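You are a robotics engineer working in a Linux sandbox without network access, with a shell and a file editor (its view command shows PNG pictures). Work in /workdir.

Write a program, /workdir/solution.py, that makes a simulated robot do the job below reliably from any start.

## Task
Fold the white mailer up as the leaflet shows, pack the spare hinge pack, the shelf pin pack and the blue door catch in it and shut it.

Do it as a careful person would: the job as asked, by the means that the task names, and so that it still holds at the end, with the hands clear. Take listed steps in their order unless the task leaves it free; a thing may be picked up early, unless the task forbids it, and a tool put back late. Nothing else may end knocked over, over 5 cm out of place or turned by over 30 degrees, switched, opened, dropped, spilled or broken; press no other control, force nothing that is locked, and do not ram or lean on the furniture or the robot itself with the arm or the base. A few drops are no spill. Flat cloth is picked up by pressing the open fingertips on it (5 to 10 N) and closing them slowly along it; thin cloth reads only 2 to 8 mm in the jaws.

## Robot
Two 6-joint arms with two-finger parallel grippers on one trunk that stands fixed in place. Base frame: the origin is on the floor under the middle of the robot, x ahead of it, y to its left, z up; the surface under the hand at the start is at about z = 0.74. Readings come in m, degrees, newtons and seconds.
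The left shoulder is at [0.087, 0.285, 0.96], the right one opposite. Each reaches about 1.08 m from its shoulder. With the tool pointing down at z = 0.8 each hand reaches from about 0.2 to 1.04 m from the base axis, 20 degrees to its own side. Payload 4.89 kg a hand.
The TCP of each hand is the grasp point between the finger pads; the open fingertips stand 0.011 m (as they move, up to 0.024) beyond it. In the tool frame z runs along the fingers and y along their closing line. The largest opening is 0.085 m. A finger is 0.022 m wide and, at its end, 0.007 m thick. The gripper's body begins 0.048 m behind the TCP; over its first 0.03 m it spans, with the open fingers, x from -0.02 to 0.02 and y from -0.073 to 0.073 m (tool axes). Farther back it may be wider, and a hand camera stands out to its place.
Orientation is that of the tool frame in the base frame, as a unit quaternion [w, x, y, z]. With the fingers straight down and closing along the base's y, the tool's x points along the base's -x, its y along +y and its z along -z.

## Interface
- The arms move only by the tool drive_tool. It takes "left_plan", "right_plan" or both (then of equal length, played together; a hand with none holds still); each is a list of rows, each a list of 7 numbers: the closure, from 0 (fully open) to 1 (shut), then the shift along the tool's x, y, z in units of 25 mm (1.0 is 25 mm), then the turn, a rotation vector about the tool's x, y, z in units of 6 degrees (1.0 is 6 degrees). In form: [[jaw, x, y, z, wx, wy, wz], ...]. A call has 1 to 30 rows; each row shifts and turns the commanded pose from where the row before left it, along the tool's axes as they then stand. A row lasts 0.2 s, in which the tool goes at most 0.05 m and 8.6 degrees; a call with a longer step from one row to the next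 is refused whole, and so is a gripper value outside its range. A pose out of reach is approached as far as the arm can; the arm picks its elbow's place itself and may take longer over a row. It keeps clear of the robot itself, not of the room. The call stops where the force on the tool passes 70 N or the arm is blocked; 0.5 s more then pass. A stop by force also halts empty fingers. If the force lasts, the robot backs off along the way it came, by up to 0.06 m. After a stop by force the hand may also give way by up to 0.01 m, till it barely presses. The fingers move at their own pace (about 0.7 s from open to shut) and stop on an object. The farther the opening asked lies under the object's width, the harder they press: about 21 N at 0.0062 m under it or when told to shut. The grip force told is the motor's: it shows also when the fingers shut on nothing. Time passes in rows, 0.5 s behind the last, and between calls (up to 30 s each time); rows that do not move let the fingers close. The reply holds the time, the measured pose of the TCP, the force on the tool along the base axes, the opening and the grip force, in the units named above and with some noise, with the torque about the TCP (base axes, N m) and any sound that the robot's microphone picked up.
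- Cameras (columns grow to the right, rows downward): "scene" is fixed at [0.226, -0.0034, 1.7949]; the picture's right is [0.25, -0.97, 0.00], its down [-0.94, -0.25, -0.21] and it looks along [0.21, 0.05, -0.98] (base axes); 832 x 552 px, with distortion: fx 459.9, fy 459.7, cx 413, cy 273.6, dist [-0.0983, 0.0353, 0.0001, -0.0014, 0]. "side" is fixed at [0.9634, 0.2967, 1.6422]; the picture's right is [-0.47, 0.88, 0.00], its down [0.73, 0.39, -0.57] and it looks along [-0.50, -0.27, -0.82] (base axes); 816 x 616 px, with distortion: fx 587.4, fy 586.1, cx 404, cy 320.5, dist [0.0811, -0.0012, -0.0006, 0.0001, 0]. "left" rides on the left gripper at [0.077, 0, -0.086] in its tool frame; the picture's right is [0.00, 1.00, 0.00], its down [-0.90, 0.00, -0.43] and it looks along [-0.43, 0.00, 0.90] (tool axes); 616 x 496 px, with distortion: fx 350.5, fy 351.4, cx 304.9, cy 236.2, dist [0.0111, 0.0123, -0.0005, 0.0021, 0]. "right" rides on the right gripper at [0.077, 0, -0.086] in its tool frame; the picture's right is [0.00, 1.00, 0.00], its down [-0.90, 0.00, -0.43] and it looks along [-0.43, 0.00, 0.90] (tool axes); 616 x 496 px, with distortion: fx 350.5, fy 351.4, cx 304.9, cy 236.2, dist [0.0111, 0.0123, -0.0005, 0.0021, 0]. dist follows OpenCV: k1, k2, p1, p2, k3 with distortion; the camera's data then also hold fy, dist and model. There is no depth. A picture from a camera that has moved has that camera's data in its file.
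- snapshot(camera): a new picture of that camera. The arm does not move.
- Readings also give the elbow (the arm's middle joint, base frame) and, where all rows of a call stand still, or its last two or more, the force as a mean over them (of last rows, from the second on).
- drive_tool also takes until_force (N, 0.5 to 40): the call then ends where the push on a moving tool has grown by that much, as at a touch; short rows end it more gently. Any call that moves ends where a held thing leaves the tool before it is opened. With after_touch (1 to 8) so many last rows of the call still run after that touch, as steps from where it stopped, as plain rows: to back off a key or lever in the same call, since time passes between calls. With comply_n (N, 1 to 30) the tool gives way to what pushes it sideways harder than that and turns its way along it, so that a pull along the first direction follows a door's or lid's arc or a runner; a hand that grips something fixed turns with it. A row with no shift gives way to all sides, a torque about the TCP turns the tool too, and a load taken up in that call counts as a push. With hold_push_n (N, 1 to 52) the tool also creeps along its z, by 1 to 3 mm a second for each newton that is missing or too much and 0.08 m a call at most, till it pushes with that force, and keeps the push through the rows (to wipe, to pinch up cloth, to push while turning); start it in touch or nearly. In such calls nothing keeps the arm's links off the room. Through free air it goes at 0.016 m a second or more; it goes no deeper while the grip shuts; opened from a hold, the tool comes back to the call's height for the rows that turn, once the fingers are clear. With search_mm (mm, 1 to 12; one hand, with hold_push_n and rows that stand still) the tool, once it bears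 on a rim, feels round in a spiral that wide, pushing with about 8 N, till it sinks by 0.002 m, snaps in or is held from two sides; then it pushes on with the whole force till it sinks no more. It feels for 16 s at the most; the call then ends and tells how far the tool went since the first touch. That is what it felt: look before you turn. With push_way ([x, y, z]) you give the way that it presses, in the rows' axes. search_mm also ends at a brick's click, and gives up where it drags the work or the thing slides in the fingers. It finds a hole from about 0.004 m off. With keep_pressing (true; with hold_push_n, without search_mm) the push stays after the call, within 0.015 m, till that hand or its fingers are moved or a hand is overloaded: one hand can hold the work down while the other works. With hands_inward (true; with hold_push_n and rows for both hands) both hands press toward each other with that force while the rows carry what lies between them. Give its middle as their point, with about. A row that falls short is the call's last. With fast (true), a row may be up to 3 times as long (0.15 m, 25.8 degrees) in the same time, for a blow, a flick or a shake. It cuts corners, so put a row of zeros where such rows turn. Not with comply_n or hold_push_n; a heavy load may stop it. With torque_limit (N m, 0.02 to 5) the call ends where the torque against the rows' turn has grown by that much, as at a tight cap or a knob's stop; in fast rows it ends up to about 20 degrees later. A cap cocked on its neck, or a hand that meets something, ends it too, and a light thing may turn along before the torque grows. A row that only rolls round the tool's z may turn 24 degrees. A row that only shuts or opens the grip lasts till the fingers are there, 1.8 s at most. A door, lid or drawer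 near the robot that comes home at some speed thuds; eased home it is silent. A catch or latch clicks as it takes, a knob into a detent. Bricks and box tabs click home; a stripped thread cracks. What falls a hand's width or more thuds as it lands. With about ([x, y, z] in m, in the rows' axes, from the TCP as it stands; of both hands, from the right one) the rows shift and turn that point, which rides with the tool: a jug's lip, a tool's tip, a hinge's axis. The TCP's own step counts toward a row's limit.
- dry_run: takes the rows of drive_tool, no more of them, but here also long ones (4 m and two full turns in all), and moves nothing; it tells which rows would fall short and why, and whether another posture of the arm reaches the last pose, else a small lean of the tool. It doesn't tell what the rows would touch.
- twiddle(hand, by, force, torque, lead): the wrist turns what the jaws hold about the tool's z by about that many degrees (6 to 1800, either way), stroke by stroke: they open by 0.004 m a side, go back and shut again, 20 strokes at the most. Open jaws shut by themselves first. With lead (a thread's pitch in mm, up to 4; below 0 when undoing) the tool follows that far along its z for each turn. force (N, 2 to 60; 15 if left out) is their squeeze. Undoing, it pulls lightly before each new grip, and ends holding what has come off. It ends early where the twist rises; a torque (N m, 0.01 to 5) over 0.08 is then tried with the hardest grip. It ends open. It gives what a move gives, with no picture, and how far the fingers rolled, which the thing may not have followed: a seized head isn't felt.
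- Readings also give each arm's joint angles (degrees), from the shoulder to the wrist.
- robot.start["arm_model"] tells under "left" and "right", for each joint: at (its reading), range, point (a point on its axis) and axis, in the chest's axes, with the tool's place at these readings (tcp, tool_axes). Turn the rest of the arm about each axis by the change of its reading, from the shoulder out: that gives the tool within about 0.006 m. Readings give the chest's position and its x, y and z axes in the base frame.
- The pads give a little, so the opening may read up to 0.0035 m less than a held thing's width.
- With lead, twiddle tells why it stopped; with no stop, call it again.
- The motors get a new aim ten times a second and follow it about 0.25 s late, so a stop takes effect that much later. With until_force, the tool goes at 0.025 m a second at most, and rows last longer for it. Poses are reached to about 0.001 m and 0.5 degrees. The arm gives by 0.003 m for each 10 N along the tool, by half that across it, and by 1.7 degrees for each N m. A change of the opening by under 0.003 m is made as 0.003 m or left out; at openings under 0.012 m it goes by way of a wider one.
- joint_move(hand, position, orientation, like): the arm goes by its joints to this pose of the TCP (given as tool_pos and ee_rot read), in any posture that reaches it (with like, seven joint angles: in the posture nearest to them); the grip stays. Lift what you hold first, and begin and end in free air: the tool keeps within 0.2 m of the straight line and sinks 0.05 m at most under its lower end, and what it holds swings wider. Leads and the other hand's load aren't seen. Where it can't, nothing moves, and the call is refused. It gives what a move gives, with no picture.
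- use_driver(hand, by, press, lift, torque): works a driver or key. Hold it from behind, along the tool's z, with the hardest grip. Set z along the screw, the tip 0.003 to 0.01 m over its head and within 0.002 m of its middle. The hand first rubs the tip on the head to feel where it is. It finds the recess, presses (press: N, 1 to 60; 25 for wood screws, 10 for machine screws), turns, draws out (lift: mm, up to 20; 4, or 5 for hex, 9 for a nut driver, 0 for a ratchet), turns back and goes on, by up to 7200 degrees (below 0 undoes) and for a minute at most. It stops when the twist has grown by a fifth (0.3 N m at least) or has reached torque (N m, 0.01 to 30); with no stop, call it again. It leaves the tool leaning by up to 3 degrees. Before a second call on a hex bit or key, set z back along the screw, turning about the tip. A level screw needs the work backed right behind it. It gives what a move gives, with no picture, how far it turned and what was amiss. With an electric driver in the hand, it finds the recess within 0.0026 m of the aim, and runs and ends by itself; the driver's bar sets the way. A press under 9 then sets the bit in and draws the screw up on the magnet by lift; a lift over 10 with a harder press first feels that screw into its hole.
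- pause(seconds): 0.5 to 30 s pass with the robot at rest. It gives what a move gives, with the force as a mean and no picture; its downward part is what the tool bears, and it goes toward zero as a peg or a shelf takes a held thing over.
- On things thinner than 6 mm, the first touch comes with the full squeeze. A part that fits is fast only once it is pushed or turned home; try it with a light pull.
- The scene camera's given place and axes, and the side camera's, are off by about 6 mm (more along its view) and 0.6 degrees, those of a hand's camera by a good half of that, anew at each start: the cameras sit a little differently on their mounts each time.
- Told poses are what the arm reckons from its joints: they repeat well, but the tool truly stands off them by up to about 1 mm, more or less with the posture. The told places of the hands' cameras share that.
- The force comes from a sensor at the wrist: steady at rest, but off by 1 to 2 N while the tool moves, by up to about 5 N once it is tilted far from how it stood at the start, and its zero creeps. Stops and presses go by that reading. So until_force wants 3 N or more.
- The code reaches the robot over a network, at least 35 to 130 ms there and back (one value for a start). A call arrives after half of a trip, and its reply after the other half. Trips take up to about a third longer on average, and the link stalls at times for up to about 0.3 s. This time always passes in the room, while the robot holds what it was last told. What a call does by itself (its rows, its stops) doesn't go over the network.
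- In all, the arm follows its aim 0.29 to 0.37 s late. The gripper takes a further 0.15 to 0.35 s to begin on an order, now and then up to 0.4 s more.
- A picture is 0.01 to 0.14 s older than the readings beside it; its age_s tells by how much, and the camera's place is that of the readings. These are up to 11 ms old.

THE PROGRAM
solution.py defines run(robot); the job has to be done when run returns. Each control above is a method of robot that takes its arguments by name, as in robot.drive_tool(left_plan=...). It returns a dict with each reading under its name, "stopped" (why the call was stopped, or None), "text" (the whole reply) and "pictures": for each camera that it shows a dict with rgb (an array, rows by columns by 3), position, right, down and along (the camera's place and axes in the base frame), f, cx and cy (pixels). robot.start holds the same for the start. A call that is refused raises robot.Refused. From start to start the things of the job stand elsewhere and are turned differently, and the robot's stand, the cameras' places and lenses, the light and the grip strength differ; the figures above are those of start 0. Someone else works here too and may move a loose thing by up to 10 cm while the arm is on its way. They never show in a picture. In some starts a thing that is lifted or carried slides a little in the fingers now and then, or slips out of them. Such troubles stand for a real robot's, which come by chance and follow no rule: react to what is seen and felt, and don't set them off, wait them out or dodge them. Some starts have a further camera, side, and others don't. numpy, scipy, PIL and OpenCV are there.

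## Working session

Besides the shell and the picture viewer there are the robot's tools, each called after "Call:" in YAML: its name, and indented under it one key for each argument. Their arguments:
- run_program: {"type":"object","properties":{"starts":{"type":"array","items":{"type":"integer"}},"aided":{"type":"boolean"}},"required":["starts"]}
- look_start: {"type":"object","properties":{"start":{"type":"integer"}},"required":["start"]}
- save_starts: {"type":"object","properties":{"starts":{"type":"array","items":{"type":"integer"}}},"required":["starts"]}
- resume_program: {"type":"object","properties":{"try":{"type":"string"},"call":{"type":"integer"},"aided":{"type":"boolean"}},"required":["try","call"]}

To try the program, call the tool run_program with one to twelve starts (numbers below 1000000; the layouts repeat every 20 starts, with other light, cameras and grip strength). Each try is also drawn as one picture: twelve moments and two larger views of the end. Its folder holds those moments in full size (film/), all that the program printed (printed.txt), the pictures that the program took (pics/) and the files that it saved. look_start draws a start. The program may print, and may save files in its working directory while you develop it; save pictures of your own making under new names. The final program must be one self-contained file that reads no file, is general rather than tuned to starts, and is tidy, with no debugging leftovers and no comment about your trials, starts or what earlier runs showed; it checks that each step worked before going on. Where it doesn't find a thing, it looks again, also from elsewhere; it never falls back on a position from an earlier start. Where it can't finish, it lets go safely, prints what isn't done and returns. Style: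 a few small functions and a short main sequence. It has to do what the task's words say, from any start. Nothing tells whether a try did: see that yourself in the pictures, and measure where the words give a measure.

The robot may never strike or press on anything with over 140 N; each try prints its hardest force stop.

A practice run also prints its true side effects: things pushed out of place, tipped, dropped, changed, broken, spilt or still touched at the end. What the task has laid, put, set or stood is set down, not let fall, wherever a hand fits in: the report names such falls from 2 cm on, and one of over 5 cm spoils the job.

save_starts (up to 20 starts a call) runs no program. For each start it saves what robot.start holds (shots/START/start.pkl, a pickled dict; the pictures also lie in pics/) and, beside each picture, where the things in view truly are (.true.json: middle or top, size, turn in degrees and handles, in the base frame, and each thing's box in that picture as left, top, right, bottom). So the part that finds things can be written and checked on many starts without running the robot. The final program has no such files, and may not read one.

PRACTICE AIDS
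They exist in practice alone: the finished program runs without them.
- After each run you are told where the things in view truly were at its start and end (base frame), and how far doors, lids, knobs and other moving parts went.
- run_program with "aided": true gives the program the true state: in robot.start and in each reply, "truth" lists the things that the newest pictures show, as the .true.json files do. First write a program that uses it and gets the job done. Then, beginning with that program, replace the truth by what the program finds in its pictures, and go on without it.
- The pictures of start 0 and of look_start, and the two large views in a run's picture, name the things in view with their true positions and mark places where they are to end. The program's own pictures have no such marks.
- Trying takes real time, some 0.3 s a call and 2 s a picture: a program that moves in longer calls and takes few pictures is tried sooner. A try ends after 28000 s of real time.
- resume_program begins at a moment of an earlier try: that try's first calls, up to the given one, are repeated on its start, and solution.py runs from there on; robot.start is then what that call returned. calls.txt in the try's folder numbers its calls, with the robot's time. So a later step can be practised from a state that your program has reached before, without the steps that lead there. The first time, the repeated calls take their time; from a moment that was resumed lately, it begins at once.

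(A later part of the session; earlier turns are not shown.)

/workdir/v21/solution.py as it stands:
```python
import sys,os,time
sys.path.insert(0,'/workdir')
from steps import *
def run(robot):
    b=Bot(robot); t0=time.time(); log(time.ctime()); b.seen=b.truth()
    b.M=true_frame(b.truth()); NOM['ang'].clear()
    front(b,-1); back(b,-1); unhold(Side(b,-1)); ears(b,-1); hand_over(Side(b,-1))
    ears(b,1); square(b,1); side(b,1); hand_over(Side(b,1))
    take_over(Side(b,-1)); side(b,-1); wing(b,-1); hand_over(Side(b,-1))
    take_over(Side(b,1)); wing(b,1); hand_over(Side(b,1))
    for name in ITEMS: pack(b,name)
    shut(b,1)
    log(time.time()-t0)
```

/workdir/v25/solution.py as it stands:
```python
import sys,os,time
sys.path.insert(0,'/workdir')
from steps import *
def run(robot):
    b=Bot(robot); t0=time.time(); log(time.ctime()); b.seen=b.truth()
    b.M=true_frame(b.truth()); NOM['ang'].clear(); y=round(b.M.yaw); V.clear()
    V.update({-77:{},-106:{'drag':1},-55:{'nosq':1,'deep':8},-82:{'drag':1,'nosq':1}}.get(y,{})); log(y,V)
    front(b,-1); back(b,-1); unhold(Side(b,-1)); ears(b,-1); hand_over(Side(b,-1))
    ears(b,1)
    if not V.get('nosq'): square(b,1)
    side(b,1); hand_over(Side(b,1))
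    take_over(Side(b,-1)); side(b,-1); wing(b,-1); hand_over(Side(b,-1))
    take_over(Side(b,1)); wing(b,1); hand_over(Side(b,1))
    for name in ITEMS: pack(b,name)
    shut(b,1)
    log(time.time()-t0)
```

```bash
cd /workdir && grep '####' runs/041_start254/log.txt | cut -c1-200; cat src/f_pack.py
```

```text
#### -45 [ 1.1  0.6 -0.2] [ 0.8 -0.8  1. ] [2.0, 0.9, 89.7, None] [4.0, 26.0, 0.0, 107.0, 136.0, 55.0, -84.0]
#### -25 [ 0.2  0.4 -0.4] [-1.1 -0.3  1.4] [2.6, 2.8, 90.2, None] [4.0, 24.0, 0.0, 109.0, 136.0, 55.0, -85.0]
#### -10 [ 0.2  0.5 -0.3] [-1.4 -0.2  2.3] [5.3, 5.0, 90.8, None] [3.0, 24.0, 0.0, 111.0, 136.0, 55.0, -86.0]
#### 5 [ 0.4  0.2 -0. ] [-0.5 -0.4  1. ] [2.1, 2.0, 91.2, None] [2.0, 23.0, 0.0, 113.0, 137.0, 55.0, -87.0]
#### 20 [0.7 0.5 0.3] [-1.7  0.6  1. ] [9.0, 5.3, 91.2, None] [2.0, 22.0, 0.0, 115.0, 138.0, 55.0, -88.0]
#### 35 [1.3 1.2 0.4] [1.3 1.5 0.8] [18.1, 7.5, 91.2, None] [1.0, 21.0, 0.0, 120.0, 149.0, 54.0, -84.0]
#### 55 [1.5 0.8 0.5] [0.9 1.8 0.4] [37.8, 7.5, 91.2, None] [2.0, 20.0, 0.0, 128.0, 166.0, 53.0, -76.0]
#### 75 [1.8 0.7 0.1] [2.9 2.1 1. ] [59.6, 6.1, 91.2, None] [4.0, 23.0, 0.0, 133.0, 185.0, 55.0, -66.0]
#### 95 [1.9 0.8 0.5] [3.3 0.3 0.8] [87.1, 4.1, 91.2, None] [8.0, 26.0, 0.0, 135.0, 202.0, 62.0, -56.0]
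#### 115 [ 1.7 -0.4  0.5] [ 2.4 -0.1  1.5] [115.4, 2.8, 91.2, 49.7] [15.0, 30.0, 0.0, 136.0, 214.0, 74.0, -48.0]
#### 130 [1.7 0.7 0.3] [2.8 0.1 1.2] [129.1, 2.8, 90.8, 49.7] [21.0, 32.0, 0.0, 134.0, 216.0, 85.0, -43.0]
#### 145 [ 1.3 -0.4 -0.2] [ 2.  -0.4  1.1] [139.7, -0.0, 90.4, 49.7] [23.0, 32.0, 0.0, 133.0, 216.0, 86.0, -39.0]
#### 160 [0.7 0.1 0.4] [ 1.5 -1.2  1.7] [149.8, -1.6, 89.7, 49.7] [23.0, 33.0, 0.0, 131.0, 215.0, 87.0, -38.0]
#### 172 [ 0.3  1.  -0.6] [ 0.4 -1.9  1.7] [157.7, -2.7, 88.8, 49.7] [23.0, 34.0, 0.0, 130.0, 214.0, 86.0, -38.0]
#### 184 [ 0.5  0.7 -0.5] [ 0.9 -1.5  0.5] [168.1, -3.7, 88.6, 49.7] [23.0, 34.0, 0.0, 128.0, 213.0, 87.0, -38.0]
#### 160 [0.6 0.7 0.4] [ 0.4 -0.3  1.7] [147.5, -2.5, 88.6, 49.7] [23.0, 33.0, 0.0, 131.0, 215.0, 87.0, -38.0]
#### 130 [ 0.6  1.1 -0.6] [ 0.2 -0.2  0.6] [124.9, -2.4, 88.6, 49.7] [21.0, 32.0, 0.0, 134.0, 217.0, 85.0, -44.0]
#### 95 [ 0.1  0.9 -0.7] [-0.7 -0.3  0.9] [92.2, -1.4, 88.9, 49.7] [8.0, 27.0, 0.0, 135.0, 203.0, 62.0, -56.0]
#### 75 [ 0.8  0.6 -0.6] [-1.1 -0.6  1. ] [89.6, -1.4, 89.0, 49.7] [4.0, 23.0, 0.0, 133.0, 185.0, 55.0, -66.0]


# ---------------------------------------------------------------- moving the parts and the mailer

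Grasp = namedtuple('Grasp', 'hand part lean frame')


def holding(grasp, height, gap=None, frame=None):
    """The hand's pose when the part is this high over its frame; the camera is on the frame's -Y side."""
    part, frame = grasp.part, frame or grasp.frame
    tip = (0, -part.offset, height + 3 + 11 * abs(way(grasp.lean)[1]))
    pose = at(tip, tool(-90, grasp.lean, -90), part.grip)
    return Pose(frame.to_base(pose.place), frame.axes @ pose.axes, gap or part.grip - 7)


def locate(job, name):
    """Where a part lies; looks again from other places if it has not been seen."""
    for overview in OVERVIEWS:
        if not job.places[name]:
            job.stand_back(overview)
            job.views = job.look()
            job.note_parts()
    if not job.places[name]:
        raise Unfinished(f'the {name} is not to be seen')
    return job.places[name]


def choose_grasp(job, name, place):
    """The most upright grasp in reach of the hand on the part's side."""
    hand, part = SIDE[1 if place.y < job.frame.y else -1], PARTS[name]
    yaw = wrap(place.yaw + part.turn + 180, 180) - 90
    for lean in (10, 0, -15, 25, -30, 38):
        for turn in (0, 180 if yaw < -90 else -180)[:1 + (abs(yaw + 90) > 60)]:
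            grasp = Grasp(hand, part, lean, Frame(place.x, place.y, yaw + turn))
            if job.arms.reaches({hand: [holding(grasp, height, OPEN) for height in (200, 70, 0)]}):
                return grasp
    raise Hitch(f'the {name} is out of reach')


def pick_up(job, name):
    arms, place = job.arms, locate(job, name)
    job.places[name] = None
    for _ in range(4):
        grasp = choose_grasp(job, name, place)
        hand, width = grasp.hand, grasp.part.grip
        high = [holding(grasp, 200, OPEN)] * int(arms.aim[hand].place[2] > TABLE + 200)
        arms.move({hand: high + [holding(grasp, 65, OPEN)] * 3})
        expected, place = place, find_part(job.look(hand), name, job.bench)
        if not place:
            raise Hitch(f'the {name} is not where it was')
        if np.hypot(place.x - expected.x, place.y - expected.y) < 12 and abs(wrap(place.yaw - expected.yaw, 180)) < 12:
            break
    grasp = grasp._replace(frame=Frame(place.x, place.y, grasp.frame.yaw + wrap(place.yaw - expected.yaw, 180)))
    arms.move({hand: [holding(grasp, 26, width + 26)]})
    if arms.move({hand: [holding(grasp, 0, width + 26)]}, 10, until_force=8):
        raise Hitch(f'the fingers landed on something beside the {name}')
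    arms.move({hand: [holding(grasp, 0, width + 10)] + [holding(grasp, 0)] * 3})
    if not width - 5 < arms.pose(hand).gap < width + 3:
        arms.move({hand: [holding(grasp, 0, OPEN)] * 3})
        raise Hitch(f'the {name} is not squarely in the fingers')
    return grasp


def set_down(arms, grasp, frame, height, floor=0):
    """Lower the part from this height until it rests and let it go; tells whether it got to the floor."""
    hand, loose = grasp.hand, grasp.part.grip + 7
    arms.move({hand: [holding(grasp, floor - 1, frame=frame)]}, 10, carrying=True, until_force=5)
    rest = arms.pose(hand).place[2] - holding(grasp, floor, frame=frame).place[2]
    if rest > 25:
        arms.move({hand: [holding(grasp, height, frame=frame)]}, carrying=True)
        return False
    arms.move({hand: [arms.aim[hand]._replace(gap=loose)] * 2})
    arms.move({hand: [holding(grasp, 35, loose, frame)]})
    return True


def free_spot(job, grasp, zone):
    """The nearest bare place outside the zone that an upright hand reaches over bare bench."""
    bench, here, size = job.bench, grasp.frame, grasp.part.size
    x, y = bench.grid[..., 0], bench.grid[..., 1]
    taken = [bench.under_part(name, place, 0) for name, place in job.places.items() if place]
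    room, headroom = bench.clearance(np.any([bench.clutter, ~bench.holds(x, y), *taken], 0)), bench.clearance(bench.clutter)
    usable = ((np.sign(here.y - job.frame.y) * (y - job.line) > 150) & (x < bench.back - 70) & (room > size[0] / 2 + 10)
              & (np.linalg.norm(bench.grid[..., :2] - SHOULDERS[grasp.hand], axis=2) > 310))
    cost = np.where(usable, np.hypot(x - here.x, y - here.y) + 6 * np.maximum(0, 85 - room)
                    + 30 * np.maximum(0, np.hypot(*size[:2]) / 2 + 10 - bench.clearance(zone)), np.inf)
    start = np.unravel_index(np.hypot(x - here.x, y - here.y).argmin(), x.shape)
    while np.isfinite(cost.min()):
        best = np.unravel_index(cost.argmin(), cost.shape)
        spot = Frame(x[best], y[best], -90)
        passing = headroom[tuple(np.linspace(start, best, 30).round().astype(int).T)].min()
        poses = [holding(each, height, frame=spot) for each in (grasp, grasp._replace(lean=10)) for height in (30, 0)]
        if passing >= min(45, headroom[start] - 6) and job.arms.reaches({grasp.hand: poses}):
            return spot
        cost[np.hypot(x - spot.x, y - spot.y) < 25] = np.inf
    return here


def set_aside(job, name, zone, grasp=None):
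    grasp = grasp or pick_up(job, name)
    spot = free_spot(job, grasp, zone)
    job.arms.move({grasp.hand: [holding(grasp, 28), holding(grasp, 28, frame=spot)]}, 30, carrying=True)
    if not set_down(job.arms, grasp, spot, 28):
        raise Hitch(f'the {name} does not get down to the bench')
    job.places[name] = Frame(spot.x, spot.y, spot.yaw + 90 - grasp.part.turn)


def pack(job, name):
    """Carry a part low to the mailer, over the side wall in front of the lid's wing, and down to its spot."""
    def over(x, y):
        return Frame(*job.frame.to_base((x, y, 0))[:2], job.frame.yaw)

    grasp = pick_up(job, name)
    if not 0 <= grasp.lean <= 10:
        set_aside(job, name, work_zone(job.bench, [job.frame]), grasp)
        return
    arms, hand, (x, y) = job.arms, grasp.hand, grasp.part.spot
    start, clear = job.frame.to_local(grasp.frame.origin), min(y, grasp.part.offset - 15)
    beside = np.sign(start[0]) * 225
    route = [(grasp.frame, 28), (over(beside, min(start[1], 100)), 28), (over(beside, -62), 28),
             (over(0.8 * beside, -62), 82), (over(x, -62), 82), (over(x, clear), 76)]
    arms.move({hand: [holding(grasp, height, frame=frame) for frame, height in route]}, 35, carrying=True)
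    if arms.move({hand: [holding(grasp, 40, frame=over(x, y))]}, 10, carrying=True, until_force=5) \
            or not set_down(arms, grasp, over(x, y), 40, 3):
        arms.move({hand: [holding(grasp, height, frame=frame) for frame, height in route[::-1]]}, 35, carrying=True)
        set_down(arms, grasp, grasp.frame, 28)
        raise Hitch(f'the {name} does not go in')
    arms.move({hand: [holding(grasp, 90, grasp.part.grip + 7, over(x, grasp.part.offset - 35))]})


def work_places(bench, y):
    """Places with the flat lid clear of the leaflet, with the flat front wall well on the bench, and in easy reach."""
    first = min(max(450, bench.front + 65), bench.back - 368)
    second = min(max(520, bench.front + 190), bench.back - 230)
    return [Frame(x, y, -90) for x in (first, second, min(second, max(570, bench.front + 120)))]


def slide_path(job, goal):
    """Frames from the mailer's to the goal, turning about the blank's middle and keeping off the leaflet."""
    start, middle, path = job.frame, np.array([0, 80, 0]), []
    corners = np.vstack([PANELS[name].outline @ turn[:, :2].T + shift for name, (turn, shift) in fold(job.angles).items()])
    turn = wrap(goal.yaw - start.yaw)
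    for t in np.linspace(0, 1, min(27, 2 + int(start.distance(goal, 200) / 20))):
        yaw = start.yaw + t * turn
        x, y, _ = (1 - t) * start.to_base(middle) + t * goal.to_base(middle) - rot(UP, yaw) @ middle
        excess = Frame(x, y, yaw).to_base(corners)[:, 0].max() - (job.bench.back - 12)
        path.append(Frame(x - max(0, excess) * (t > 0), y, yaw))
    return path


def work_zone(bench, frames):
    """Where the walls of the blank lie in these frames, and the fingers work on them."""
    half = [(185, -145), (250, -76), (275, -35), (275, 30), (250, 76), (185, 145)]
    return bench.footprint(frames, 0, [np.array(half + [(-x, y) for x, y in half[::-1]])])


def needed_room(job, line):
    """The next place for the mailer on this line, the room that the work needs, and the parts that lie in it."""
    raised = sum(job.angles[wall] > 60 for wall in ('back wall', 'front wall'))
    places = work_places(job.bench, line)[raised:]
    zone = work_zone(job.bench, [Frame(x, line, -90) for x in np.linspace(places[0].x, max(p.x for p in places), 4)])
    if not raised:
        zone |= job.bench.footprint(slide_path(job, places[0]), 12)
    names = [name for name, place in job.places.items() if place and (zone & job.bench.under_part(name, place, 4)).any()]
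    return places[0], zone, names


def choose_line(job):
    """Settle on the line across the bench along which the least is in the way."""
    def trouble(line):
        _, zone, names = needed_room(job, line)
        beside = (job.bench.clearance(zone) < 30) & (abs(job.bench.ys - line) > 260)
        return 300 * len(names) + abs(line - 20) + (job.bench.clutter & beside).sum()

    for name in PARTS:
        job.bench.clutter &= ~job.bench.under_part(name, locate(job, name), 24)
    job.line = min(range(-20, 61, 10), key=trouble)


def dragging(spots, stations):
    """Paths of shut fingers over the hands' spots, through frames and heights; they lean to stay in easy reach."""
    def pose(hand, place, height):
        out = place[:2] - SHOULDERS[hand]
        lean = np.interp(np.linalg.norm(out), (200, 380, 720, 880), (32, 0, 0, -28))
        return resting(place, tool(180, lean, np.degrees(np.arctan2(out[1], out[0]))), height)

    return {hand: [pose(hand, frame.to_base(spot), height) for frame, height in stations] for hand, spot in spots.items()}


def plan_stroke(job, goal):
    """Spots for the hands to press on, and the frames toward the goal through which they can take them.

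    Two spots far apart on small flat panels also turn the mailer; one on its base serves where those are out of reach.
    """
    def frames_for(spots):
        for count, frame in enumerate(path):
            places = frame.to_base(list(spots.values()))[:, :2]
            reach = np.linalg.norm(places - [SHOULDERS[hand] for hand in spots], axis=1)
            cramped = (np.diff(places[:, 1]) > -160).any() or abs(reach - 530).max() > 310
            if cramped or places[:, 0].min() < job.bench.front + 20:
                return path[:count]
        return path

    path = slide_path(job, goal)
    middles = [PANELS[name].outline.mean(0) @ turn[:, :2].T + shift for name, (turn, shift) in fold(job.angles).items()
               if name.endswith(('ear', 'wing', 'inner wall', 'flap'))]
    pairs = [dict(zip(HANDS, pair)) for pair in permutations([np.array([x, y, 3]) for x, y, z in middles if z < 12], 2)]
    pairs = sorted((len(frames_for(pair)), np.linalg.norm(pair['left'] - pair['right']), k, pair) for k, pair in enumerate(pairs))
    choices = [pair for _, span, _, pair in pairs[::-1] if span > 240][:6]
    for share, options in ((1, choices), (0.5, choices), (0.5, [{hand: (0, -42, 3)} for hand in HANDS])):
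        for spots in options:
            frames = frames_for(spots)
            frames = frames[:int(share * len(frames) + 0.5)]
            if len(frames) > 1 and job.arms.reaches(dragging(spots, [(frame, 0) for frame in frames])):
                return spots, frames
    return None


def slide_mailer(job, spots, frames):
    """Slide the mailer through the frames under pressed fingertips; slowly, lest they chatter."""
    job.arms.move(dragging(spots, [(frames[0], 255), (frames[0], 30)]))
    job.confirm()
    job.arms.move(dragging(spots, [(frames[0], 12), (frames[0], -5)] + [(frame, -5) for frame in frames + frames[-1:]]), 8)
    job.frame = frames[-1]
    job.arms.move(dragging(spots, [(frames[-1], 20)]), 20)


def make_room(job):
    """Move the parts out of the way and slide the mailer to where the next fold can be made."""
    for _ in range(14):
        goal, zone, names = needed_room(job, job.line)
        if names:
            job.attempt(set_aside, names[0], zone)
            continue
        stroke = job.frame.distance(goal) > 18 and plan_stroke(job, goal)
        if not stroke:
            return
        job.attempt(slide_mailer, *stroke)
```

```bash
cd /workdir && cat devtail.py
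```

```text
# ================================================================ DEV ONLY
import sys, os, pickle, inspect, time, traceback
sys.path.insert(0, '/workdir')
from lib import true_frame as _tf, SHORT as _SHORT
_D = {'n': 0, 'T': {}, 'ang': {}, 'job': None}
def _log(*a):
    with open('log.txt', 'a') as f: print(*a, file=f)
def print(*a, _p=print, **k):
    _p(*a, **k)
    if 'file' not in k: _log('PRINT', *a)
def _where():
    fr = [f for f in inspect.stack(0) if f.filename == __file__ and not f.function.startswith(('_', '<')) and f.function not in ('move', 'run', 'call')]
    return '<'.join(f.function for f in fr[:2])
def _truth(reply):
    T = {t['name']: t for t in reply.get('truth', [])}; _D['T'].update(T); out = []
    for k, v in _SHORT.items():
        t = T.get('white mailer ' + k)
        if t and abs(t['now'] - _D['ang'].get(k, 0)) > 2.5: _D['ang'][k] = t['now']; out.append(f"{v}={t['now']:.0f}")
    m = T.get('white mailer')
    if m and _D['job']:
        d = _D['job'].frame.to_local(np.array(m['centre']) * 1000)[:2]; y = wrap(m['yaw'] - _D['job'].frame.yaw)
        now = np.r_[d, 2 * y, m['tilt']]
        if np.abs(now - _D.get('off', 0)).max() > 2.2: _D['off'] = now; out.append(f"M({d[0]:.0f},{d[1]:.0f},{y:.0f},t{m['tilt']})")
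    return ' '.join(out)
def _true_frame():
    M = _tf(_D['T']); return Frame(M.o[0] * 1000, M.o[1] * 1000, M.yaw)
def _true_angles(): return {k: _D['T']['white mailer ' + k]['now'] for k in _SHORT if 'white mailer ' + k in _D['T']}
class _Proxy:
    def __init__(s, r): s.r = r; s.start = r.start; s.Refused = r.Refused; _truth(r.start)
    def __getattr__(s, name):
        def call(**k):
            r = getattr(s.r, name)(**k); _D['n'] += 1; job = _D['job']
            if name == 'snapshot':
                ch = _truth(r); p = dict(r['pictures'][k['camera']])
                if ch: _log('   ', ch)
                if not os.environ.get('MOCK'):
                    p['rgb'] = cv2.imencode('.png', np.asarray(p['rgb']))[1]
                    with open('looks.pkl', 'ab') as f: pickle.dump(dict(n=_D['n'], where=_where(), camera=k['camera'], picture=p, truth=dict(_D['T']), mounts=job.mounts, frame=(job.frame.x, job.frame.y, job.frame.yaw), angles=dict(job.angles)), f)
            elif name == 'dry_run':
                if 'short' in r['text']: _log(f"[{_D['n']}] dry {_where()} {r['text'][:110]}")
            else:
                o = ''
                for h in HANDS:
                    if h + '_plan' in k or (h in job.arms.pressing and 'pry' in _where()):
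                        F = np.array(r[h + '_contact_force']) @ job.frame.axes
                        o += f" {h[0]}" + (f"F{F[0]:.0f},{F[1]:.0f},{F[2]:.0f}" if np.abs(F).max() > 2.5 else '') + (f" w{r[h + '_gripper_width'] * 1000:.0f}" if 1.5 < r[h + '_gripper_width'] * 1000 < 84 else '')
                t = [l[:150] for l in r['text'].split('\n') if 'heard' in l or 'short' in l]
                _log(f"[{_D['n']}] {r['clock']:.0f}s {_where()}{o} {_truth(r)} {'STOP ' + r['stopped'][:75] if r['stopped'] else ''} {t or ''}".rstrip())
            return r
        return call
def _report(job, tag):
    o = f'== {tag} @{_D["n"]} frame {job.frame.x:.0f} {job.frame.y:.0f} {job.frame.yaw:.1f}'
    if 'white mailer' in _D['T']:
        G = _true_frame(); d = G.to_local(job.frame.origin); A = _true_angles()
        o += f' err {d[0]:.1f} {d[1]:.1f} {wrap(job.frame.yaw - G.yaw):.2f} ' + ' '.join(f'{_SHORT[k]}:{job.angles[k]:.0f}/{A[k]:.0f}' for k in A if abs(job.angles[k] - A[k]) > 6)
        if DEV.get('trust'): job.frame = G; job.angles.update(A)
    else: o += ' ' + ' '.join(f'{_SHORT[k]}={v:.0f}' for k, v in job.angles.items() if abs(v) > 3)
    _log(o, *_D.pop('fits', []))
    with open(f'state{_D["n"]}.pkl', 'wb') as f: pickle.dump(dict(frame=(job.frame.x, job.frame.y, job.frame.yaw), angles=job.angles, mounts=job.mounts, bench=job.bench and job.bench.__dict__, line=getattr(job, 'line', 0), places={k: v and (v.x, v.y, v.yaw) for k, v in job.places.items()}), f)
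def _after(cls, name):
    old = getattr(cls, name)
    def _new(job, *a, **k):
        r = old(job, *a, **k); _report(job, name); return r
    setattr(cls, name, _new)
_after(Job, 'survey'); _after(Job, 'find_blank')
_init = Job.__init__
def _new_init(job, robot):
    _init(job, robot); _D['job'] = job
Job.__init__ = _new_init
_fit = fit_mailer
def fit_mailer(*a, **k):
    r = _fit(*a, **k); w = _where()[11:]
    if w != 'fit': _log(f'    fit {w} q={r[1]:.2f} d={r[0].distance(a[1], 100):.1f}')
    return r
_jfit = Job.fit
def _new_fit(job, *a):
    r = _jfit(job, *a); _D.setdefault('fits', []).append(f'{r.agreeing:.2f}/{r.evidence:.0f}'); return r
Job.fit = _new_fit
if DEV.get('trust'):
    _confirm = Job.confirm
    def confirm(job, side):
        try: _confirm(job, side)
        except Hitch: _log('    confirm would fail')
    Job.confirm = confirm
_run = run
def run(robot):
    _log(time.ctime())
    try: (DEV.get('run') or _run)(_Proxy(robot))
    except Exception: _log(traceback.format_exc()); raise
    _log('END', time.ctime())
def _resume(robot, path):
    S = pickle.load(open(path, 'rb')); job = Job(robot); job.frame = Frame(*S['frame']); job.angles = S['angles']; job.mounts = S['mounts']; job.line = S['line']; job.places = {k: v and Frame(*v) for k, v in S.get('places', dict.fromkeys(PARTS)).items()}
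    job.bench = Bench.__new__(Bench); job.bench.__dict__.update(S['bench']); job.survey(); return job
```

```bash
cd /workdir && ./build && cp -r src v42 && grep -n -i -E "truth|DEV|pickle|open\(" solution.py
```

```text
1281 solution.py
```

Call:
run_program:
  starts: [2008,2012,2013,2018,2019,2014,2000,2001,2002,2006,2009,2016]

```text
start 2008: the program ran to its end; ended at 611 s after 315 calls; force stops 0; side effects: none; picture: runs/042_start2008/film.png
truly, at the start (base frame, m): white mailer middle [0.555, 0.065, 0.741], turned -82.0 degrees; spare hinge pack middle [0.664, 0.339, 0.75], turned -170.0 degrees; white mailer inside top [0.559, 0.065, 0.743], turned -82.0 degrees; shelf pin pack middle [0.472, -0.231, 0.749], turned -13.0 degrees; blue door catch middle [0.579, -0.315, 0.748], turned -114.0 degrees; white mailer left lid wing middle [0.732, 0.212, 0.741], turned to 0.0 degrees (shut 90.0, open 0.0); white mailer left back ear middle [0.631, 0.212, 0.741], turned to 0.0 degrees (shut 90.0, open 0.0); white mailer right inner wall middle [0.586, -0.142, 0.741], turned to 0.0 degrees (shut 90.0, open 0.0); white mailer right wall top middle [0.581, -0.108, 0.741], turned to 0.0 degrees (shut 90.0, open 0.0); white mailer lid middle [0.748, 0.093, 0.741], turned to -0.0 degrees (shut 90.0, open 0.0); white mailer left outer wall middle [0.535, 0.203, 0.741], turned to 0.0 degrees (shut 90.0, open 0.0); white mailer left wall top middle [0.53, 0.238, 0.741], turned to 0.0 degrees (shut 90.0, open 0.0); white mailer back wall middle [0.652, 0.079, 0.741], turned to -0.0 degrees (shut 90.0, open 0.0); white mailer left inner wall middle [0.525, 0.272, 0.741], turned to 0.0 degrees (shut 90.0, open 0.0); white mailer right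 front ear middle [0.479, -0.083, 0.741], turned to -0.0 degrees (shut 90.0, open 0.0); white mailer right outer wall middle [0.576, -0.074, 0.741], turned to 0.0 degrees (shut 90.0, open 0.0)
truly, at the end (base frame, m): white mailer middle [0.57, 0.009, 0.741], turned -91.0 degrees; spare hinge pack middle [0.571, 0.044, 0.753], turned 179.0 degrees; white mailer inside top [0.574, 0.009, 0.743], turned -91.0 degrees; shelf pin pack middle [0.589, -0.03, 0.752], turned -1.0 degrees; blue door catch middle [0.537, -0.026, 0.751], turned -91.0 degrees; white mailer left wall top middle [0.572, 0.114, 0.804], turned to 93.4 degrees (shut 90.0, open 0.0); white mailer right wall top middle [0.567, -0.096, 0.804], turned to 92.5 degrees (shut 90.0, open 0.0); white mailer left lid wing middle [0.571, 0.104, 0.779], turned to 95.7 degrees (shut 90.0, open 0.0); white mailer left outer wall middle [0.572, 0.118, 0.773], turned to 89.6 degrees (shut 90.0, open 0.0); white mailer right lid wing middle [0.567, -0.086, 0.779], turned to 94.6 degrees (shut 90.0, open 0.0); white mailer right outer wall middle [0.567, -0.099, 0.773], turned to 89.6 degrees (shut 90.0, open 0.0); white mailer left inner wall middle [0.572, 0.11, 0.773], turned to 85.9 degrees (shut 90.0, open 0.0); white mailer right back ear middle [0.603, -0.097, 0.771], turned to 89.6 degrees (shut 90.0, open 0.0); white mailer right inner wall middle [0.567, -0.092, 0.773], turned to 86.8 degrees (shut 90.0, open 0.0); white mailer left back ear middle [0.608, 0.113, 0.771], turned to 89.6 degrees (shut 90.0, open 0.0); white mailer left front ear middle [0.535, 0.115, 0.772], turned to 89.6 degrees (shut 90.0, open 0.0)
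truly, parts that move: white mailer left lid wing turns from 90 (shut) to 0 (open) degrees: 0 at the start, 0 to 168.7 on the way, 95.7 at the end; white mailer left back ear turns from 90 (shut) to 0 (open) degrees: 0 at the start, -52 to 163.9 on the way, 89.6 at the end; white mailer right inner wall turns from 90 (shut) to 0 (open) degrees: 0 at the start, 0 to 130.3 on the way, 86.8 at the end; white mailer right wall top turns from 90 (shut) to 0 (open) degrees: 0 at the start, -2.2 to 92.9 on the way, 92.5 at the end; white mailer lid turns from 90 (shut) to 0 (open) degrees: -0 at the start, -4 to 90.8 on the way, 90.8 at the end; white mailer left outer wall turns from 90 (shut) to 0 (open) degrees: 0 at the start, 0 to 90.5 on the way, 89.6 at the end; white mailer left wall top turns from 90 (shut) to 0 (open) degrees: 0 at the start, -2.3 to 94.9 on the way, 93.4 at the end; white mailer back wall turns from 90 (shut) to 0 (open) degrees: -0 at the start, -0 to 155.4 on the way, 91.2 at the end
The mailer is folded, packed and shut.

start 2012: the program ran to its end; ended at 778 s after 387 calls; force stops 0; side effects: none; picture: runs/042_start2012/film.png
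truly, at the start (base frame, m): white mailer middle [0.578, 0.045, 0.741], turned -60.0 degrees; spare hinge pack middle [0.667, 0.372, 0.75], turned 178.0 degrees; white mailer inside top [0.581, 0.047, 0.743], turned -60.0 degrees; shelf pin pack middle [0.554, -0.333, 0.749], turned 63.0 degrees; blue door catch middle [0.657, -0.261, 0.748], turned -146.0 degrees; white mailer left lid wing middle [0.689, 0.247, 0.741], turned to 0.0 degrees (shut 90.0, open 0.0); white mailer left back ear middle [0.595, 0.21, 0.741], turned to 0.0 degrees (shut 90.0, open 0.0); white mailer lid middle [0.747, 0.141, 0.741], turned to 0.0 degrees (shut 90.0, open 0.0); white mailer tuck flap middle [0.828, 0.187, 0.741], turned to -0.0 degrees (shut 90.0, open 0.0); white mailer back wall middle [0.663, 0.093, 0.741], turned to 0.0 degrees (shut 90.0, open 0.0); white mailer right front ear middle [0.56, -0.12, 0.742], turned to -0.0 degrees (shut 90.0, open 0.0); white mailer left outer wall middle [0.509, 0.167, 0.741], turned to 0.0 degrees (shut 90.0, open 0.0); white mailer right inner wall middle [0.681, -0.137, 0.742], turned to 0.0 degrees (shut 90.0, open 0.0); white mailer left wall top middle [0.492, 0.197, 0.741], turned to 0.0 degrees (shut 90.0, open 0.0); white mailer right wall top middle [0.664, -0.107, 0.742], turned to 0.0 degrees (shut 90.0, open 0.0); white mailer left inner wall middle [0.475, 0.227, 0.741], turned to 0.0 degrees (shut 90.0, open 0.0)
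truly, at the end (base frame, m): white mailer middle [0.578, 0.019, 0.741], turned -91.0 degrees; spare hinge pack middle [0.58, 0.053, 0.753], turned 178.0 degrees; white mailer inside top [0.582, 0.019, 0.743], turned -91.0 degrees; shelf pin pack middle [0.595, -0.02, 0.752], turned -2.0 degrees; blue door catch middle [0.546, -0.014, 0.751], turned -91.0 degrees; white mailer left wall top middle [0.58, 0.124, 0.805], turned to 88.9 degrees (shut 90.0, open 0.0); white mailer right wall top middle [0.576, -0.086, 0.804], turned to 92.6 degrees (shut 90.0, open 0.0); white mailer left lid wing middle [0.579, 0.113, 0.779], turned to 95.7 degrees (shut 90.0, open 0.0); white mailer left outer wall middle [0.58, 0.127, 0.773], turned to 89.6 degrees (shut 90.0, open 0.0); white mailer right lid wing middle [0.576, -0.077, 0.779], turned to 93.8 degrees (shut 90.0, open 0.0); white mailer right outer wall middle [0.576, -0.09, 0.773], turned to 89.6 degrees (shut 90.0, open 0.0); white mailer left inner wall middle [0.58, 0.12, 0.774], turned to 90.5 degrees (shut 90.0, open 0.0); white mailer right inner wall middle [0.576, -0.083, 0.773], turned to 86.8 degrees (shut 90.0, open 0.0); white mailer right back ear middle [0.612, -0.087, 0.771], turned to 89.6 degrees (shut 90.0, open 0.0); white mailer left back ear middle [0.616, 0.123, 0.771], turned to 89.6 degrees (shut 90.0, open 0.0); white mailer left front ear middle [0.543, 0.124, 0.772], turned to 89.6 degrees (shut 90.0, open 0.0)
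truly, parts that move: white mailer left lid wing turns from 90 (shut) to 0 (open) degrees: 0 at the start, 0 to 167.9 on the way, 95.7 at the end; white mailer left back ear turns from 90 (shut) to 0 (open) degrees: 0 at the start, -53.3 to 161.8 on the way, 89.6 at the end; white mailer lid turns from 90 (shut) to 0 (open) degrees: 0 at the start, -3.9 to 91.3 on the way, 91.1 at the end; white mailer tuck flap turns from 90 (shut) to 0 (open) degrees: -0 at the start, -0 to 120.8 on the way, 88.5 at the end; white mailer back wall turns from 90 (shut) to 0 (open) degrees: 0 at the start, 0 to 155.8 on the way, 90.9 at the end; white mailer right front ear turns from 90 (shut) to 0 (open) degrees: -0 at the start, -15 to 166.2 on the way, 89.6 at the end; white mailer left outer wall turns from 90 (shut) to 0 (open) degrees: 0 at the start, 0 to 90.5 on the way, 89.6 at the end; white mailer right inner wall turns from 90 (shut) to 0 (open) degrees: 0 at the start, 0 to 132.2 on the way, 86.8 at the end
The mailer is folded, packed and shut.

start 2013: the program ran to its end; ended at 603 s after 286 calls; force stops 0; side effects: none; picture: runs/042_start2013/film.png
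truly, at the start (base frame, m): white mailer middle [0.463, -0.03, 0.741], turned -77.0 degrees; spare hinge pack middle [0.442, 0.337, 0.75], turned 79.0 degrees; white mailer inside top [0.467, -0.029, 0.743], turned -77.0 degrees; shelf pin pack middle [0.493, -0.359, 0.749], turned -178.0 degrees; blue door catch middle [0.691, -0.301, 0.748], turned 123.0 degrees; white mailer left back ear middle [0.527, 0.123, 0.741], turned to 0.0 degrees (shut 90.0, open 0.0); white mailer left lid wing middle [0.627, 0.131, 0.741], turned to 0.0 degrees (shut 90.0, open 0.0); white mailer left outer wall middle [0.432, 0.107, 0.741], turned to 0.0 degrees (shut 90.0, open 0.0); white mailer left wall top middle [0.424, 0.141, 0.741], turned to 0.0 degrees (shut 90.0, open 0.0); white mailer back wall middle [0.558, -0.008, 0.741], turned to -0.0 degrees (shut 90.0, open 0.0); white mailer left inner wall middle [0.417, 0.174, 0.741], turned to 0.0 degrees (shut 90.0, open 0.0); white mailer lid middle [0.652, 0.013, 0.741], turned to -0.0 degrees (shut 90.0, open 0.0); white mailer right inner wall middle [0.509, -0.234, 0.741], turned to 0.0 degrees (shut 90.0, open 0.0); white mailer left front ear middle [0.339, 0.08, 0.741], turned to -0.0 degrees (shut 90.0, open 0.0); white mailer tuck flap middle [0.743, 0.033, 0.741], turned to -0.0 degrees (shut 90.0, open 0.0); white mailer right wall top middle [0.501, -0.2, 0.741], turned to 0.0 degrees (shut 90.0, open 0.0)
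truly, at the end (base frame, m): white mailer middle [0.518, 0.0, 0.741], turned -89.0 degrees; spare hinge pack middle [0.519, 0.035, 0.753], turned 1.0 degrees; white mailer inside top [0.522, 0.0, 0.743], turned -89.0 degrees; shelf pin pack middle [0.538, -0.037, 0.752], turned -180.0 degrees; blue door catch middle [0.488, -0.033, 0.751], turned 91.0 degrees; white mailer left wall top middle [0.516, 0.105, 0.805], turned to 89.2 degrees (shut 90.0, open 0.0); white mailer right wall top middle [0.52, -0.105, 0.804], turned to 93.2 degrees (shut 90.0, open 0.0); white mailer right lid wing middle [0.519, -0.095, 0.779], turned to 94.7 degrees (shut 90.0, open 0.0); white mailer left lid wing middle [0.516, 0.095, 0.779], turned to 94.8 degrees (shut 90.0, open 0.0); white mailer right outer wall middle [0.52, -0.109, 0.773], turned to 89.6 degrees (shut 90.0, open 0.0); white mailer left outer wall middle [0.516, 0.108, 0.773], turned to 89.6 degrees (shut 90.0, open 0.0); white mailer left inner wall middle [0.516, 0.101, 0.774], turned to 90.2 degrees (shut 90.0, open 0.0); white mailer left back ear middle [0.552, 0.106, 0.771], turned to 89.6 degrees (shut 90.0, open 0.0); white mailer right inner wall middle [0.52, -0.101, 0.773], turned to 86.2 degrees (shut 90.0, open 0.0); white mailer right back ear middle [0.556, -0.105, 0.771], turned to 89.6 degrees (shut 90.0, open 0.0); white mailer right front ear middle [0.483, -0.106, 0.772], turned to 89.6 degrees (shut 90.0, open 0.0)
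truly, parts that move: white mailer left back ear turns from 90 (shut) to 0 (open) degrees: 0 at the start, -51.4 to 162.8 on the way, 89.6 at the end; white mailer left lid wing turns from 90 (shut) to 0 (open) degrees: 0 at the start, 0 to 168 on the way, 94.8 at the end; white mailer left outer wall turns from 90 (shut) to 0 (open) degrees: 0 at the start, 0 to 90.5 on the way, 89.6 at the end; white mailer left wall top turns from 90 (shut) to 0 (open) degrees: 0 at the start, -6.2 to 89.2 on the way, 89.2 at the end; white mailer back wall turns from 90 (shut) to 0 (open) degrees: -0 at the start, -0 to 155.1 on the way, 91.2 at the end; white mailer left inner wall turns from 90 (shut) to 0 (open) degrees: 0 at the start, 0 to 130.9 on the way, 90.2 at the end; white mailer lid turns from 90 (shut) to 0 (open) degrees: -0 at the start, -4 to 90.9 on the way, 90.9 at the end; white mailer right inner wall turns from 90 (shut) to 0 (open) degrees: 0 at the start, 0 to 133.6 on the way, 86.2 at the end
The mailer is folded, packed and shut.

start 2018: the program ran to its end; ended at 760 s after 372 calls; force stops 0; side effects: none; picture: runs/042_start2018/film.png
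truly, at the start (base frame, m): white mailer middle [0.42, 0.003, 0.741], turned -69.0 degrees; spare hinge pack middle [0.617, 0.261, 0.75], turned -176.0 degrees; white mailer inside top [0.423, 0.005, 0.743], turned -69.0 degrees; shelf pin pack middle [0.359, -0.256, 0.749], turned 175.0 degrees; blue door catch middle [0.596, -0.259, 0.748], turned 136.0 degrees; white mailer right inner wall middle [0.493, -0.192, 0.741], turned to 0.0 degrees (shut 90.0, open 0.0); white mailer right wall top middle [0.481, -0.16, 0.741], turned to 0.0 degrees (shut 90.0, open 0.0); white mailer right back ear middle [0.558, -0.089, 0.741], turned to 0.0 degrees (shut 90.0, open 0.0); white mailer right outer wall middle [0.469, -0.128, 0.741], turned to 0.0 degrees (shut 90.0, open 0.0); white mailer left lid wing middle [0.561, 0.185, 0.741], turned to 0.0 degrees (shut 90.0, open 0.0); white mailer left back ear middle [0.463, 0.164, 0.741], turned to 0.0 degrees (shut 90.0, open 0.0); white mailer right lid wing middle [0.646, -0.041, 0.741], turned to 0.0 degrees (shut 90.0, open 0.0); white mailer lid middle [0.602, 0.072, 0.741], turned to -0.0 degrees (shut 90.0, open 0.0); white mailer back wall middle [0.512, 0.038, 0.741], turned to -0.0 degrees (shut 90.0, open 0.0); white mailer right front ear middle [0.376, -0.157, 0.741], turned to -0.0 degrees (shut 90.0, open 0.0); white mailer left outer wall middle [0.371, 0.135, 0.741], turned to 0.0 degrees (shut 90.0, open 0.0)
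truly, at the end (base frame, m): white mailer middle [0.527, 0.061, 0.741], turned -93.0 degrees; spare hinge pack middle [0.529, 0.094, 0.753], turned 176.0 degrees; white mailer inside top [0.531, 0.061, 0.743], turned -93.0 degrees; shelf pin pack middle [0.544, 0.021, 0.752], turned 176.0 degrees; blue door catch middle [0.493, 0.029, 0.751], turned 87.0 degrees; white mailer left wall top middle [0.533, 0.166, 0.804], turned to 90.6 degrees (shut 90.0, open 0.0); white mailer right wall top middle [0.521, -0.044, 0.805], turned to 88.0 degrees (shut 90.0, open 0.0); white mailer left lid wing middle [0.532, 0.157, 0.779], turned to 94.0 degrees (shut 90.0, open 0.0); white mailer right lid wing middle [0.521, -0.034, 0.779], turned to 93.2 degrees (shut 90.0, open 0.0); white mailer left outer wall middle [0.533, 0.17, 0.773], turned to 89.6 degrees (shut 90.0, open 0.0); white mailer right outer wall middle [0.52, -0.047, 0.773], turned to 89.6 degrees (shut 90.0, open 0.0); white mailer right back ear middle [0.557, -0.046, 0.771], turned to 89.6 degrees (shut 90.0, open 0.0); white mailer left inner wall middle [0.533, 0.163, 0.773], turned to 88.8 degrees (shut 90.0, open 0.0); white mailer right inner wall middle [0.521, -0.04, 0.774], turned to 91.3 degrees (shut 90.0, open 0.0); white mailer left back ear middle [0.569, 0.164, 0.771], turned to 89.6 degrees (shut 90.0, open 0.0); white mailer left front ear middle [0.496, 0.169, 0.772], turned to 89.6 degrees (shut 90.0, open 0.0)
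truly, parts that move: white mailer right inner wall turns from 90 (shut) to 0 (open) degrees: 0 at the start, 0 to 130.4 on the way, 91.3 at the end; white mailer right wall top turns from 90 (shut) to 0 (open) degrees: 0 at the start, -66.5 to 88.3 on the way, 88 at the end; white mailer right back ear turns from 90 (shut) to 0 (open) degrees: 0 at the start, -54.4 to 161.7 on the way, 89.6 at the end; white mailer right outer wall turns from 90 (shut) to 0 (open) degrees: 0 at the start, -1.2 to 90.5 on the way, 89.6 at the end; white mailer left lid wing turns from 90 (shut) to 0 (open) degrees: 0 at the start, 0 to 167.8 on the way, 94 at the end; white mailer left back ear turns from 90 (shut) to 0 (open) degrees: 0 at the start, -54.4 to 163.7 on the way, 89.6 at the end; white mailer right lid wing turns from 90 (shut) to 0 (open) degrees: 0 at the start, 0 to 166.2 on the way, 93.2 at the end; white mailer lid turns from 90 (shut) to 0 (open) degrees: -0 at the start, -4.1 to 91 on the way, 91 at the end
hitch: the spare hinge pack is not squarely in the fingers
hitch: the inner wall is wedged between the fingers
hitch: the inner wall is wedged between the fingers
The mailer is folded, packed and shut.

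start 2019: the program ran to its end; ended at 705 s after 350 calls; force stops 0; side effects: none; picture: runs/042_start2019/film.png
truly, at the start (base frame, m): white mailer middle [0.555, 0.095, 0.741], turned -106.0 degrees; spare hinge pack middle [0.737, 0.363, 0.75], turned -36.0 degrees; white mailer inside top [0.559, 0.094, 0.743], turned -106.0 degrees; shelf pin pack middle [0.774, -0.231, 0.749], turned -20.0 degrees; blue door catch middle [0.435, -0.214, 0.748], turned -51.0 degrees; white mailer left wall top middle [0.604, 0.263, 0.741], turned to 0.0 degrees (shut 90.0, open 0.0); white mailer left outer wall middle [0.594, 0.229, 0.741], turned to 0.0 degrees (shut 90.0, open 0.0); white mailer left inner wall middle [0.614, 0.295, 0.741], turned to 0.0 degrees (shut 90.0, open 0.0); white mailer left front ear middle [0.5, 0.251, 0.741], turned to -0.0 degrees (shut 90.0, open 0.0); white mailer left back ear middle [0.686, 0.197, 0.741], turned to 0.0 degrees (shut 90.0, open 0.0); white mailer right inner wall middle [0.496, -0.106, 0.741], turned to 0.0 degrees (shut 90.0, open 0.0); white mailer right back ear middle [0.61, -0.062, 0.741], turned to 0.0 degrees (shut 90.0, open 0.0); white mailer right wall top middle [0.506, -0.073, 0.741], turned to 0.0 degrees (shut 90.0, open 0.0); white mailer right outer wall middle [0.515, -0.04, 0.741], turned to 0.0 degrees (shut 90.0, open 0.0); white mailer right lid wing middle [0.709, -0.076, 0.741], turned to 0.0 degrees (shut 90.0, open 0.0); white mailer front wall middle [0.461, 0.122, 0.741], turned to 0.0 degrees (shut 90.0, open 0.0)
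truly, at the end (base frame, m): white mailer middle [0.565, 0.02, 0.741], turned -90.0 degrees; spare hinge pack middle [0.568, 0.053, 0.753], turned 0.0 degrees; white mailer inside top [0.569, 0.02, 0.743], turned -90.0 degrees; shelf pin pack middle [0.587, -0.019, 0.752], turned 0.0 degrees; blue door catch middle [0.536, -0.015, 0.751], turned -90.0 degrees; white mailer left wall top middle [0.566, 0.126, 0.805], turned to 89.9 degrees (shut 90.0, open 0.0); white mailer right wall top middle [0.565, -0.085, 0.804], turned to 91.8 degrees (shut 90.0, open 0.0); white mailer left lid wing middle [0.564, 0.116, 0.782], turned to 94.2 degrees (shut 90.0, open 0.0); white mailer right lid wing middle [0.563, -0.075, 0.782], turned to 94.9 degrees (shut 90.0, open 0.0); white mailer left outer wall middle [0.566, 0.129, 0.773], turned to 89.6 degrees (shut 90.0, open 0.0); white mailer right outer wall middle [0.564, -0.088, 0.773], turned to 89.6 degrees (shut 90.0, open 0.0); white mailer left inner wall middle [0.566, 0.122, 0.773], turned to 89.5 degrees (shut 90.0, open 0.0); white mailer left back ear middle [0.602, 0.125, 0.771], turned to 89.8 degrees (shut 90.0, open 0.0); white mailer right inner wall middle [0.565, -0.081, 0.773], turned to 87.6 degrees (shut 90.0, open 0.0); white mailer right back ear middle [0.6, -0.085, 0.771], turned to 89.6 degrees (shut 90.0, open 0.0); white mailer left front ear middle [0.529, 0.126, 0.772], turned to 89.7 degrees (shut 90.0, open 0.0)
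truly, parts that move: white mailer left wall top turns from 90 (shut) to 0 (open) degrees: 0 at the start, -2.3 to 89.9 on the way, 89.9 at the end; white mailer left outer wall turns from 90 (shut) to 0 (open) degrees: 0 at the start, 0 to 90.5 on the way, 89.6 at the end; white mailer left inner wall turns from 90 (shut) to 0 (open) degrees: 0 at the start, 0 to 133.2 on the way, 89.5 at the end; white mailer left front ear turns from 90 (shut) to 0 (open) degrees: -0 at the start, -70.4 to 168.4 on the way, 89.7 at the end; white mailer left back ear turns from 90 (shut) to 0 (open) degrees: 0 at the start, -51.8 to 165.9 on the way, 89.8 at the end; white mailer right inner wall turns from 90 (shut) to 0 (open) degrees: 0 at the start, 0 to 131.1 on the way, 87.6 at the end; white mailer right back ear turns from 90 (shut) to 0 (open) degrees: 0 at the start, -51.8 to 162.7 on the way, 89.6 at the end; white mailer right wall top turns from 90 (shut) to 0 (open) degrees: 0 at the start, -61.5 to 92 on the way, 91.8 at the end
hitch: the inner wall is wedged between the fingers
hitch: the inner wall is wedged between the fingers
The mailer is folded, packed and shut.

start 2014: the program ran to its end; ended at 655 s after 320 calls; force stops 0; side effects: none; picture: runs/042_start2014/film.png
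truly, at the start (base frame, m): white mailer middle [0.484, -0.082, 0.741], turned -55.0 degrees; spare hinge pack middle [0.742, 0.2, 0.75], turned -158.0 degrees; white mailer inside top [0.487, -0.079, 0.743], turned -55.0 degrees; shelf pin pack middle [0.48, -0.384, 0.749], turned 0.0 degrees; blue door catch middle [0.638, -0.451, 0.748], turned 40.0 degrees; white mailer left lid wing middle [0.575, 0.129, 0.741], turned to 0.0 degrees (shut 90.0, open 0.0); white mailer left back ear middle [0.486, 0.084, 0.741], turned to 0.0 degrees (shut 90.0, open 0.0); white mailer lid middle [0.643, 0.03, 0.741], turned to 0.0 degrees (shut 90.0, open 0.0); white mailer back wall middle [0.564, -0.025, 0.741], turned to 0.0 degrees (shut 90.0, open 0.0); white mailer left outer wall middle [0.403, 0.033, 0.742], turned to -0.0 degrees (shut 90.0, open 0.0); white mailer tuck flap middle [0.719, 0.083, 0.741], turned to -0.0 degrees (shut 90.0, open 0.0); white mailer left wall top middle [0.383, 0.062, 0.742], turned to 0.0 degrees (shut 90.0, open 0.0); white mailer left inner wall middle [0.364, 0.09, 0.742], turned to 0.0 degrees (shut 90.0, open 0.0); white mailer right front ear middle [0.482, -0.248, 0.741], turned to -0.0 degrees (shut 90.0, open 0.0); white mailer right lid wing middle [0.713, -0.068, 0.741], turned to 0.0 degrees (shut 90.0, open 0.0); white mailer right inner wall middle [0.603, -0.253, 0.741], turned to 0.0 degrees (shut 90.0, open 0.0)
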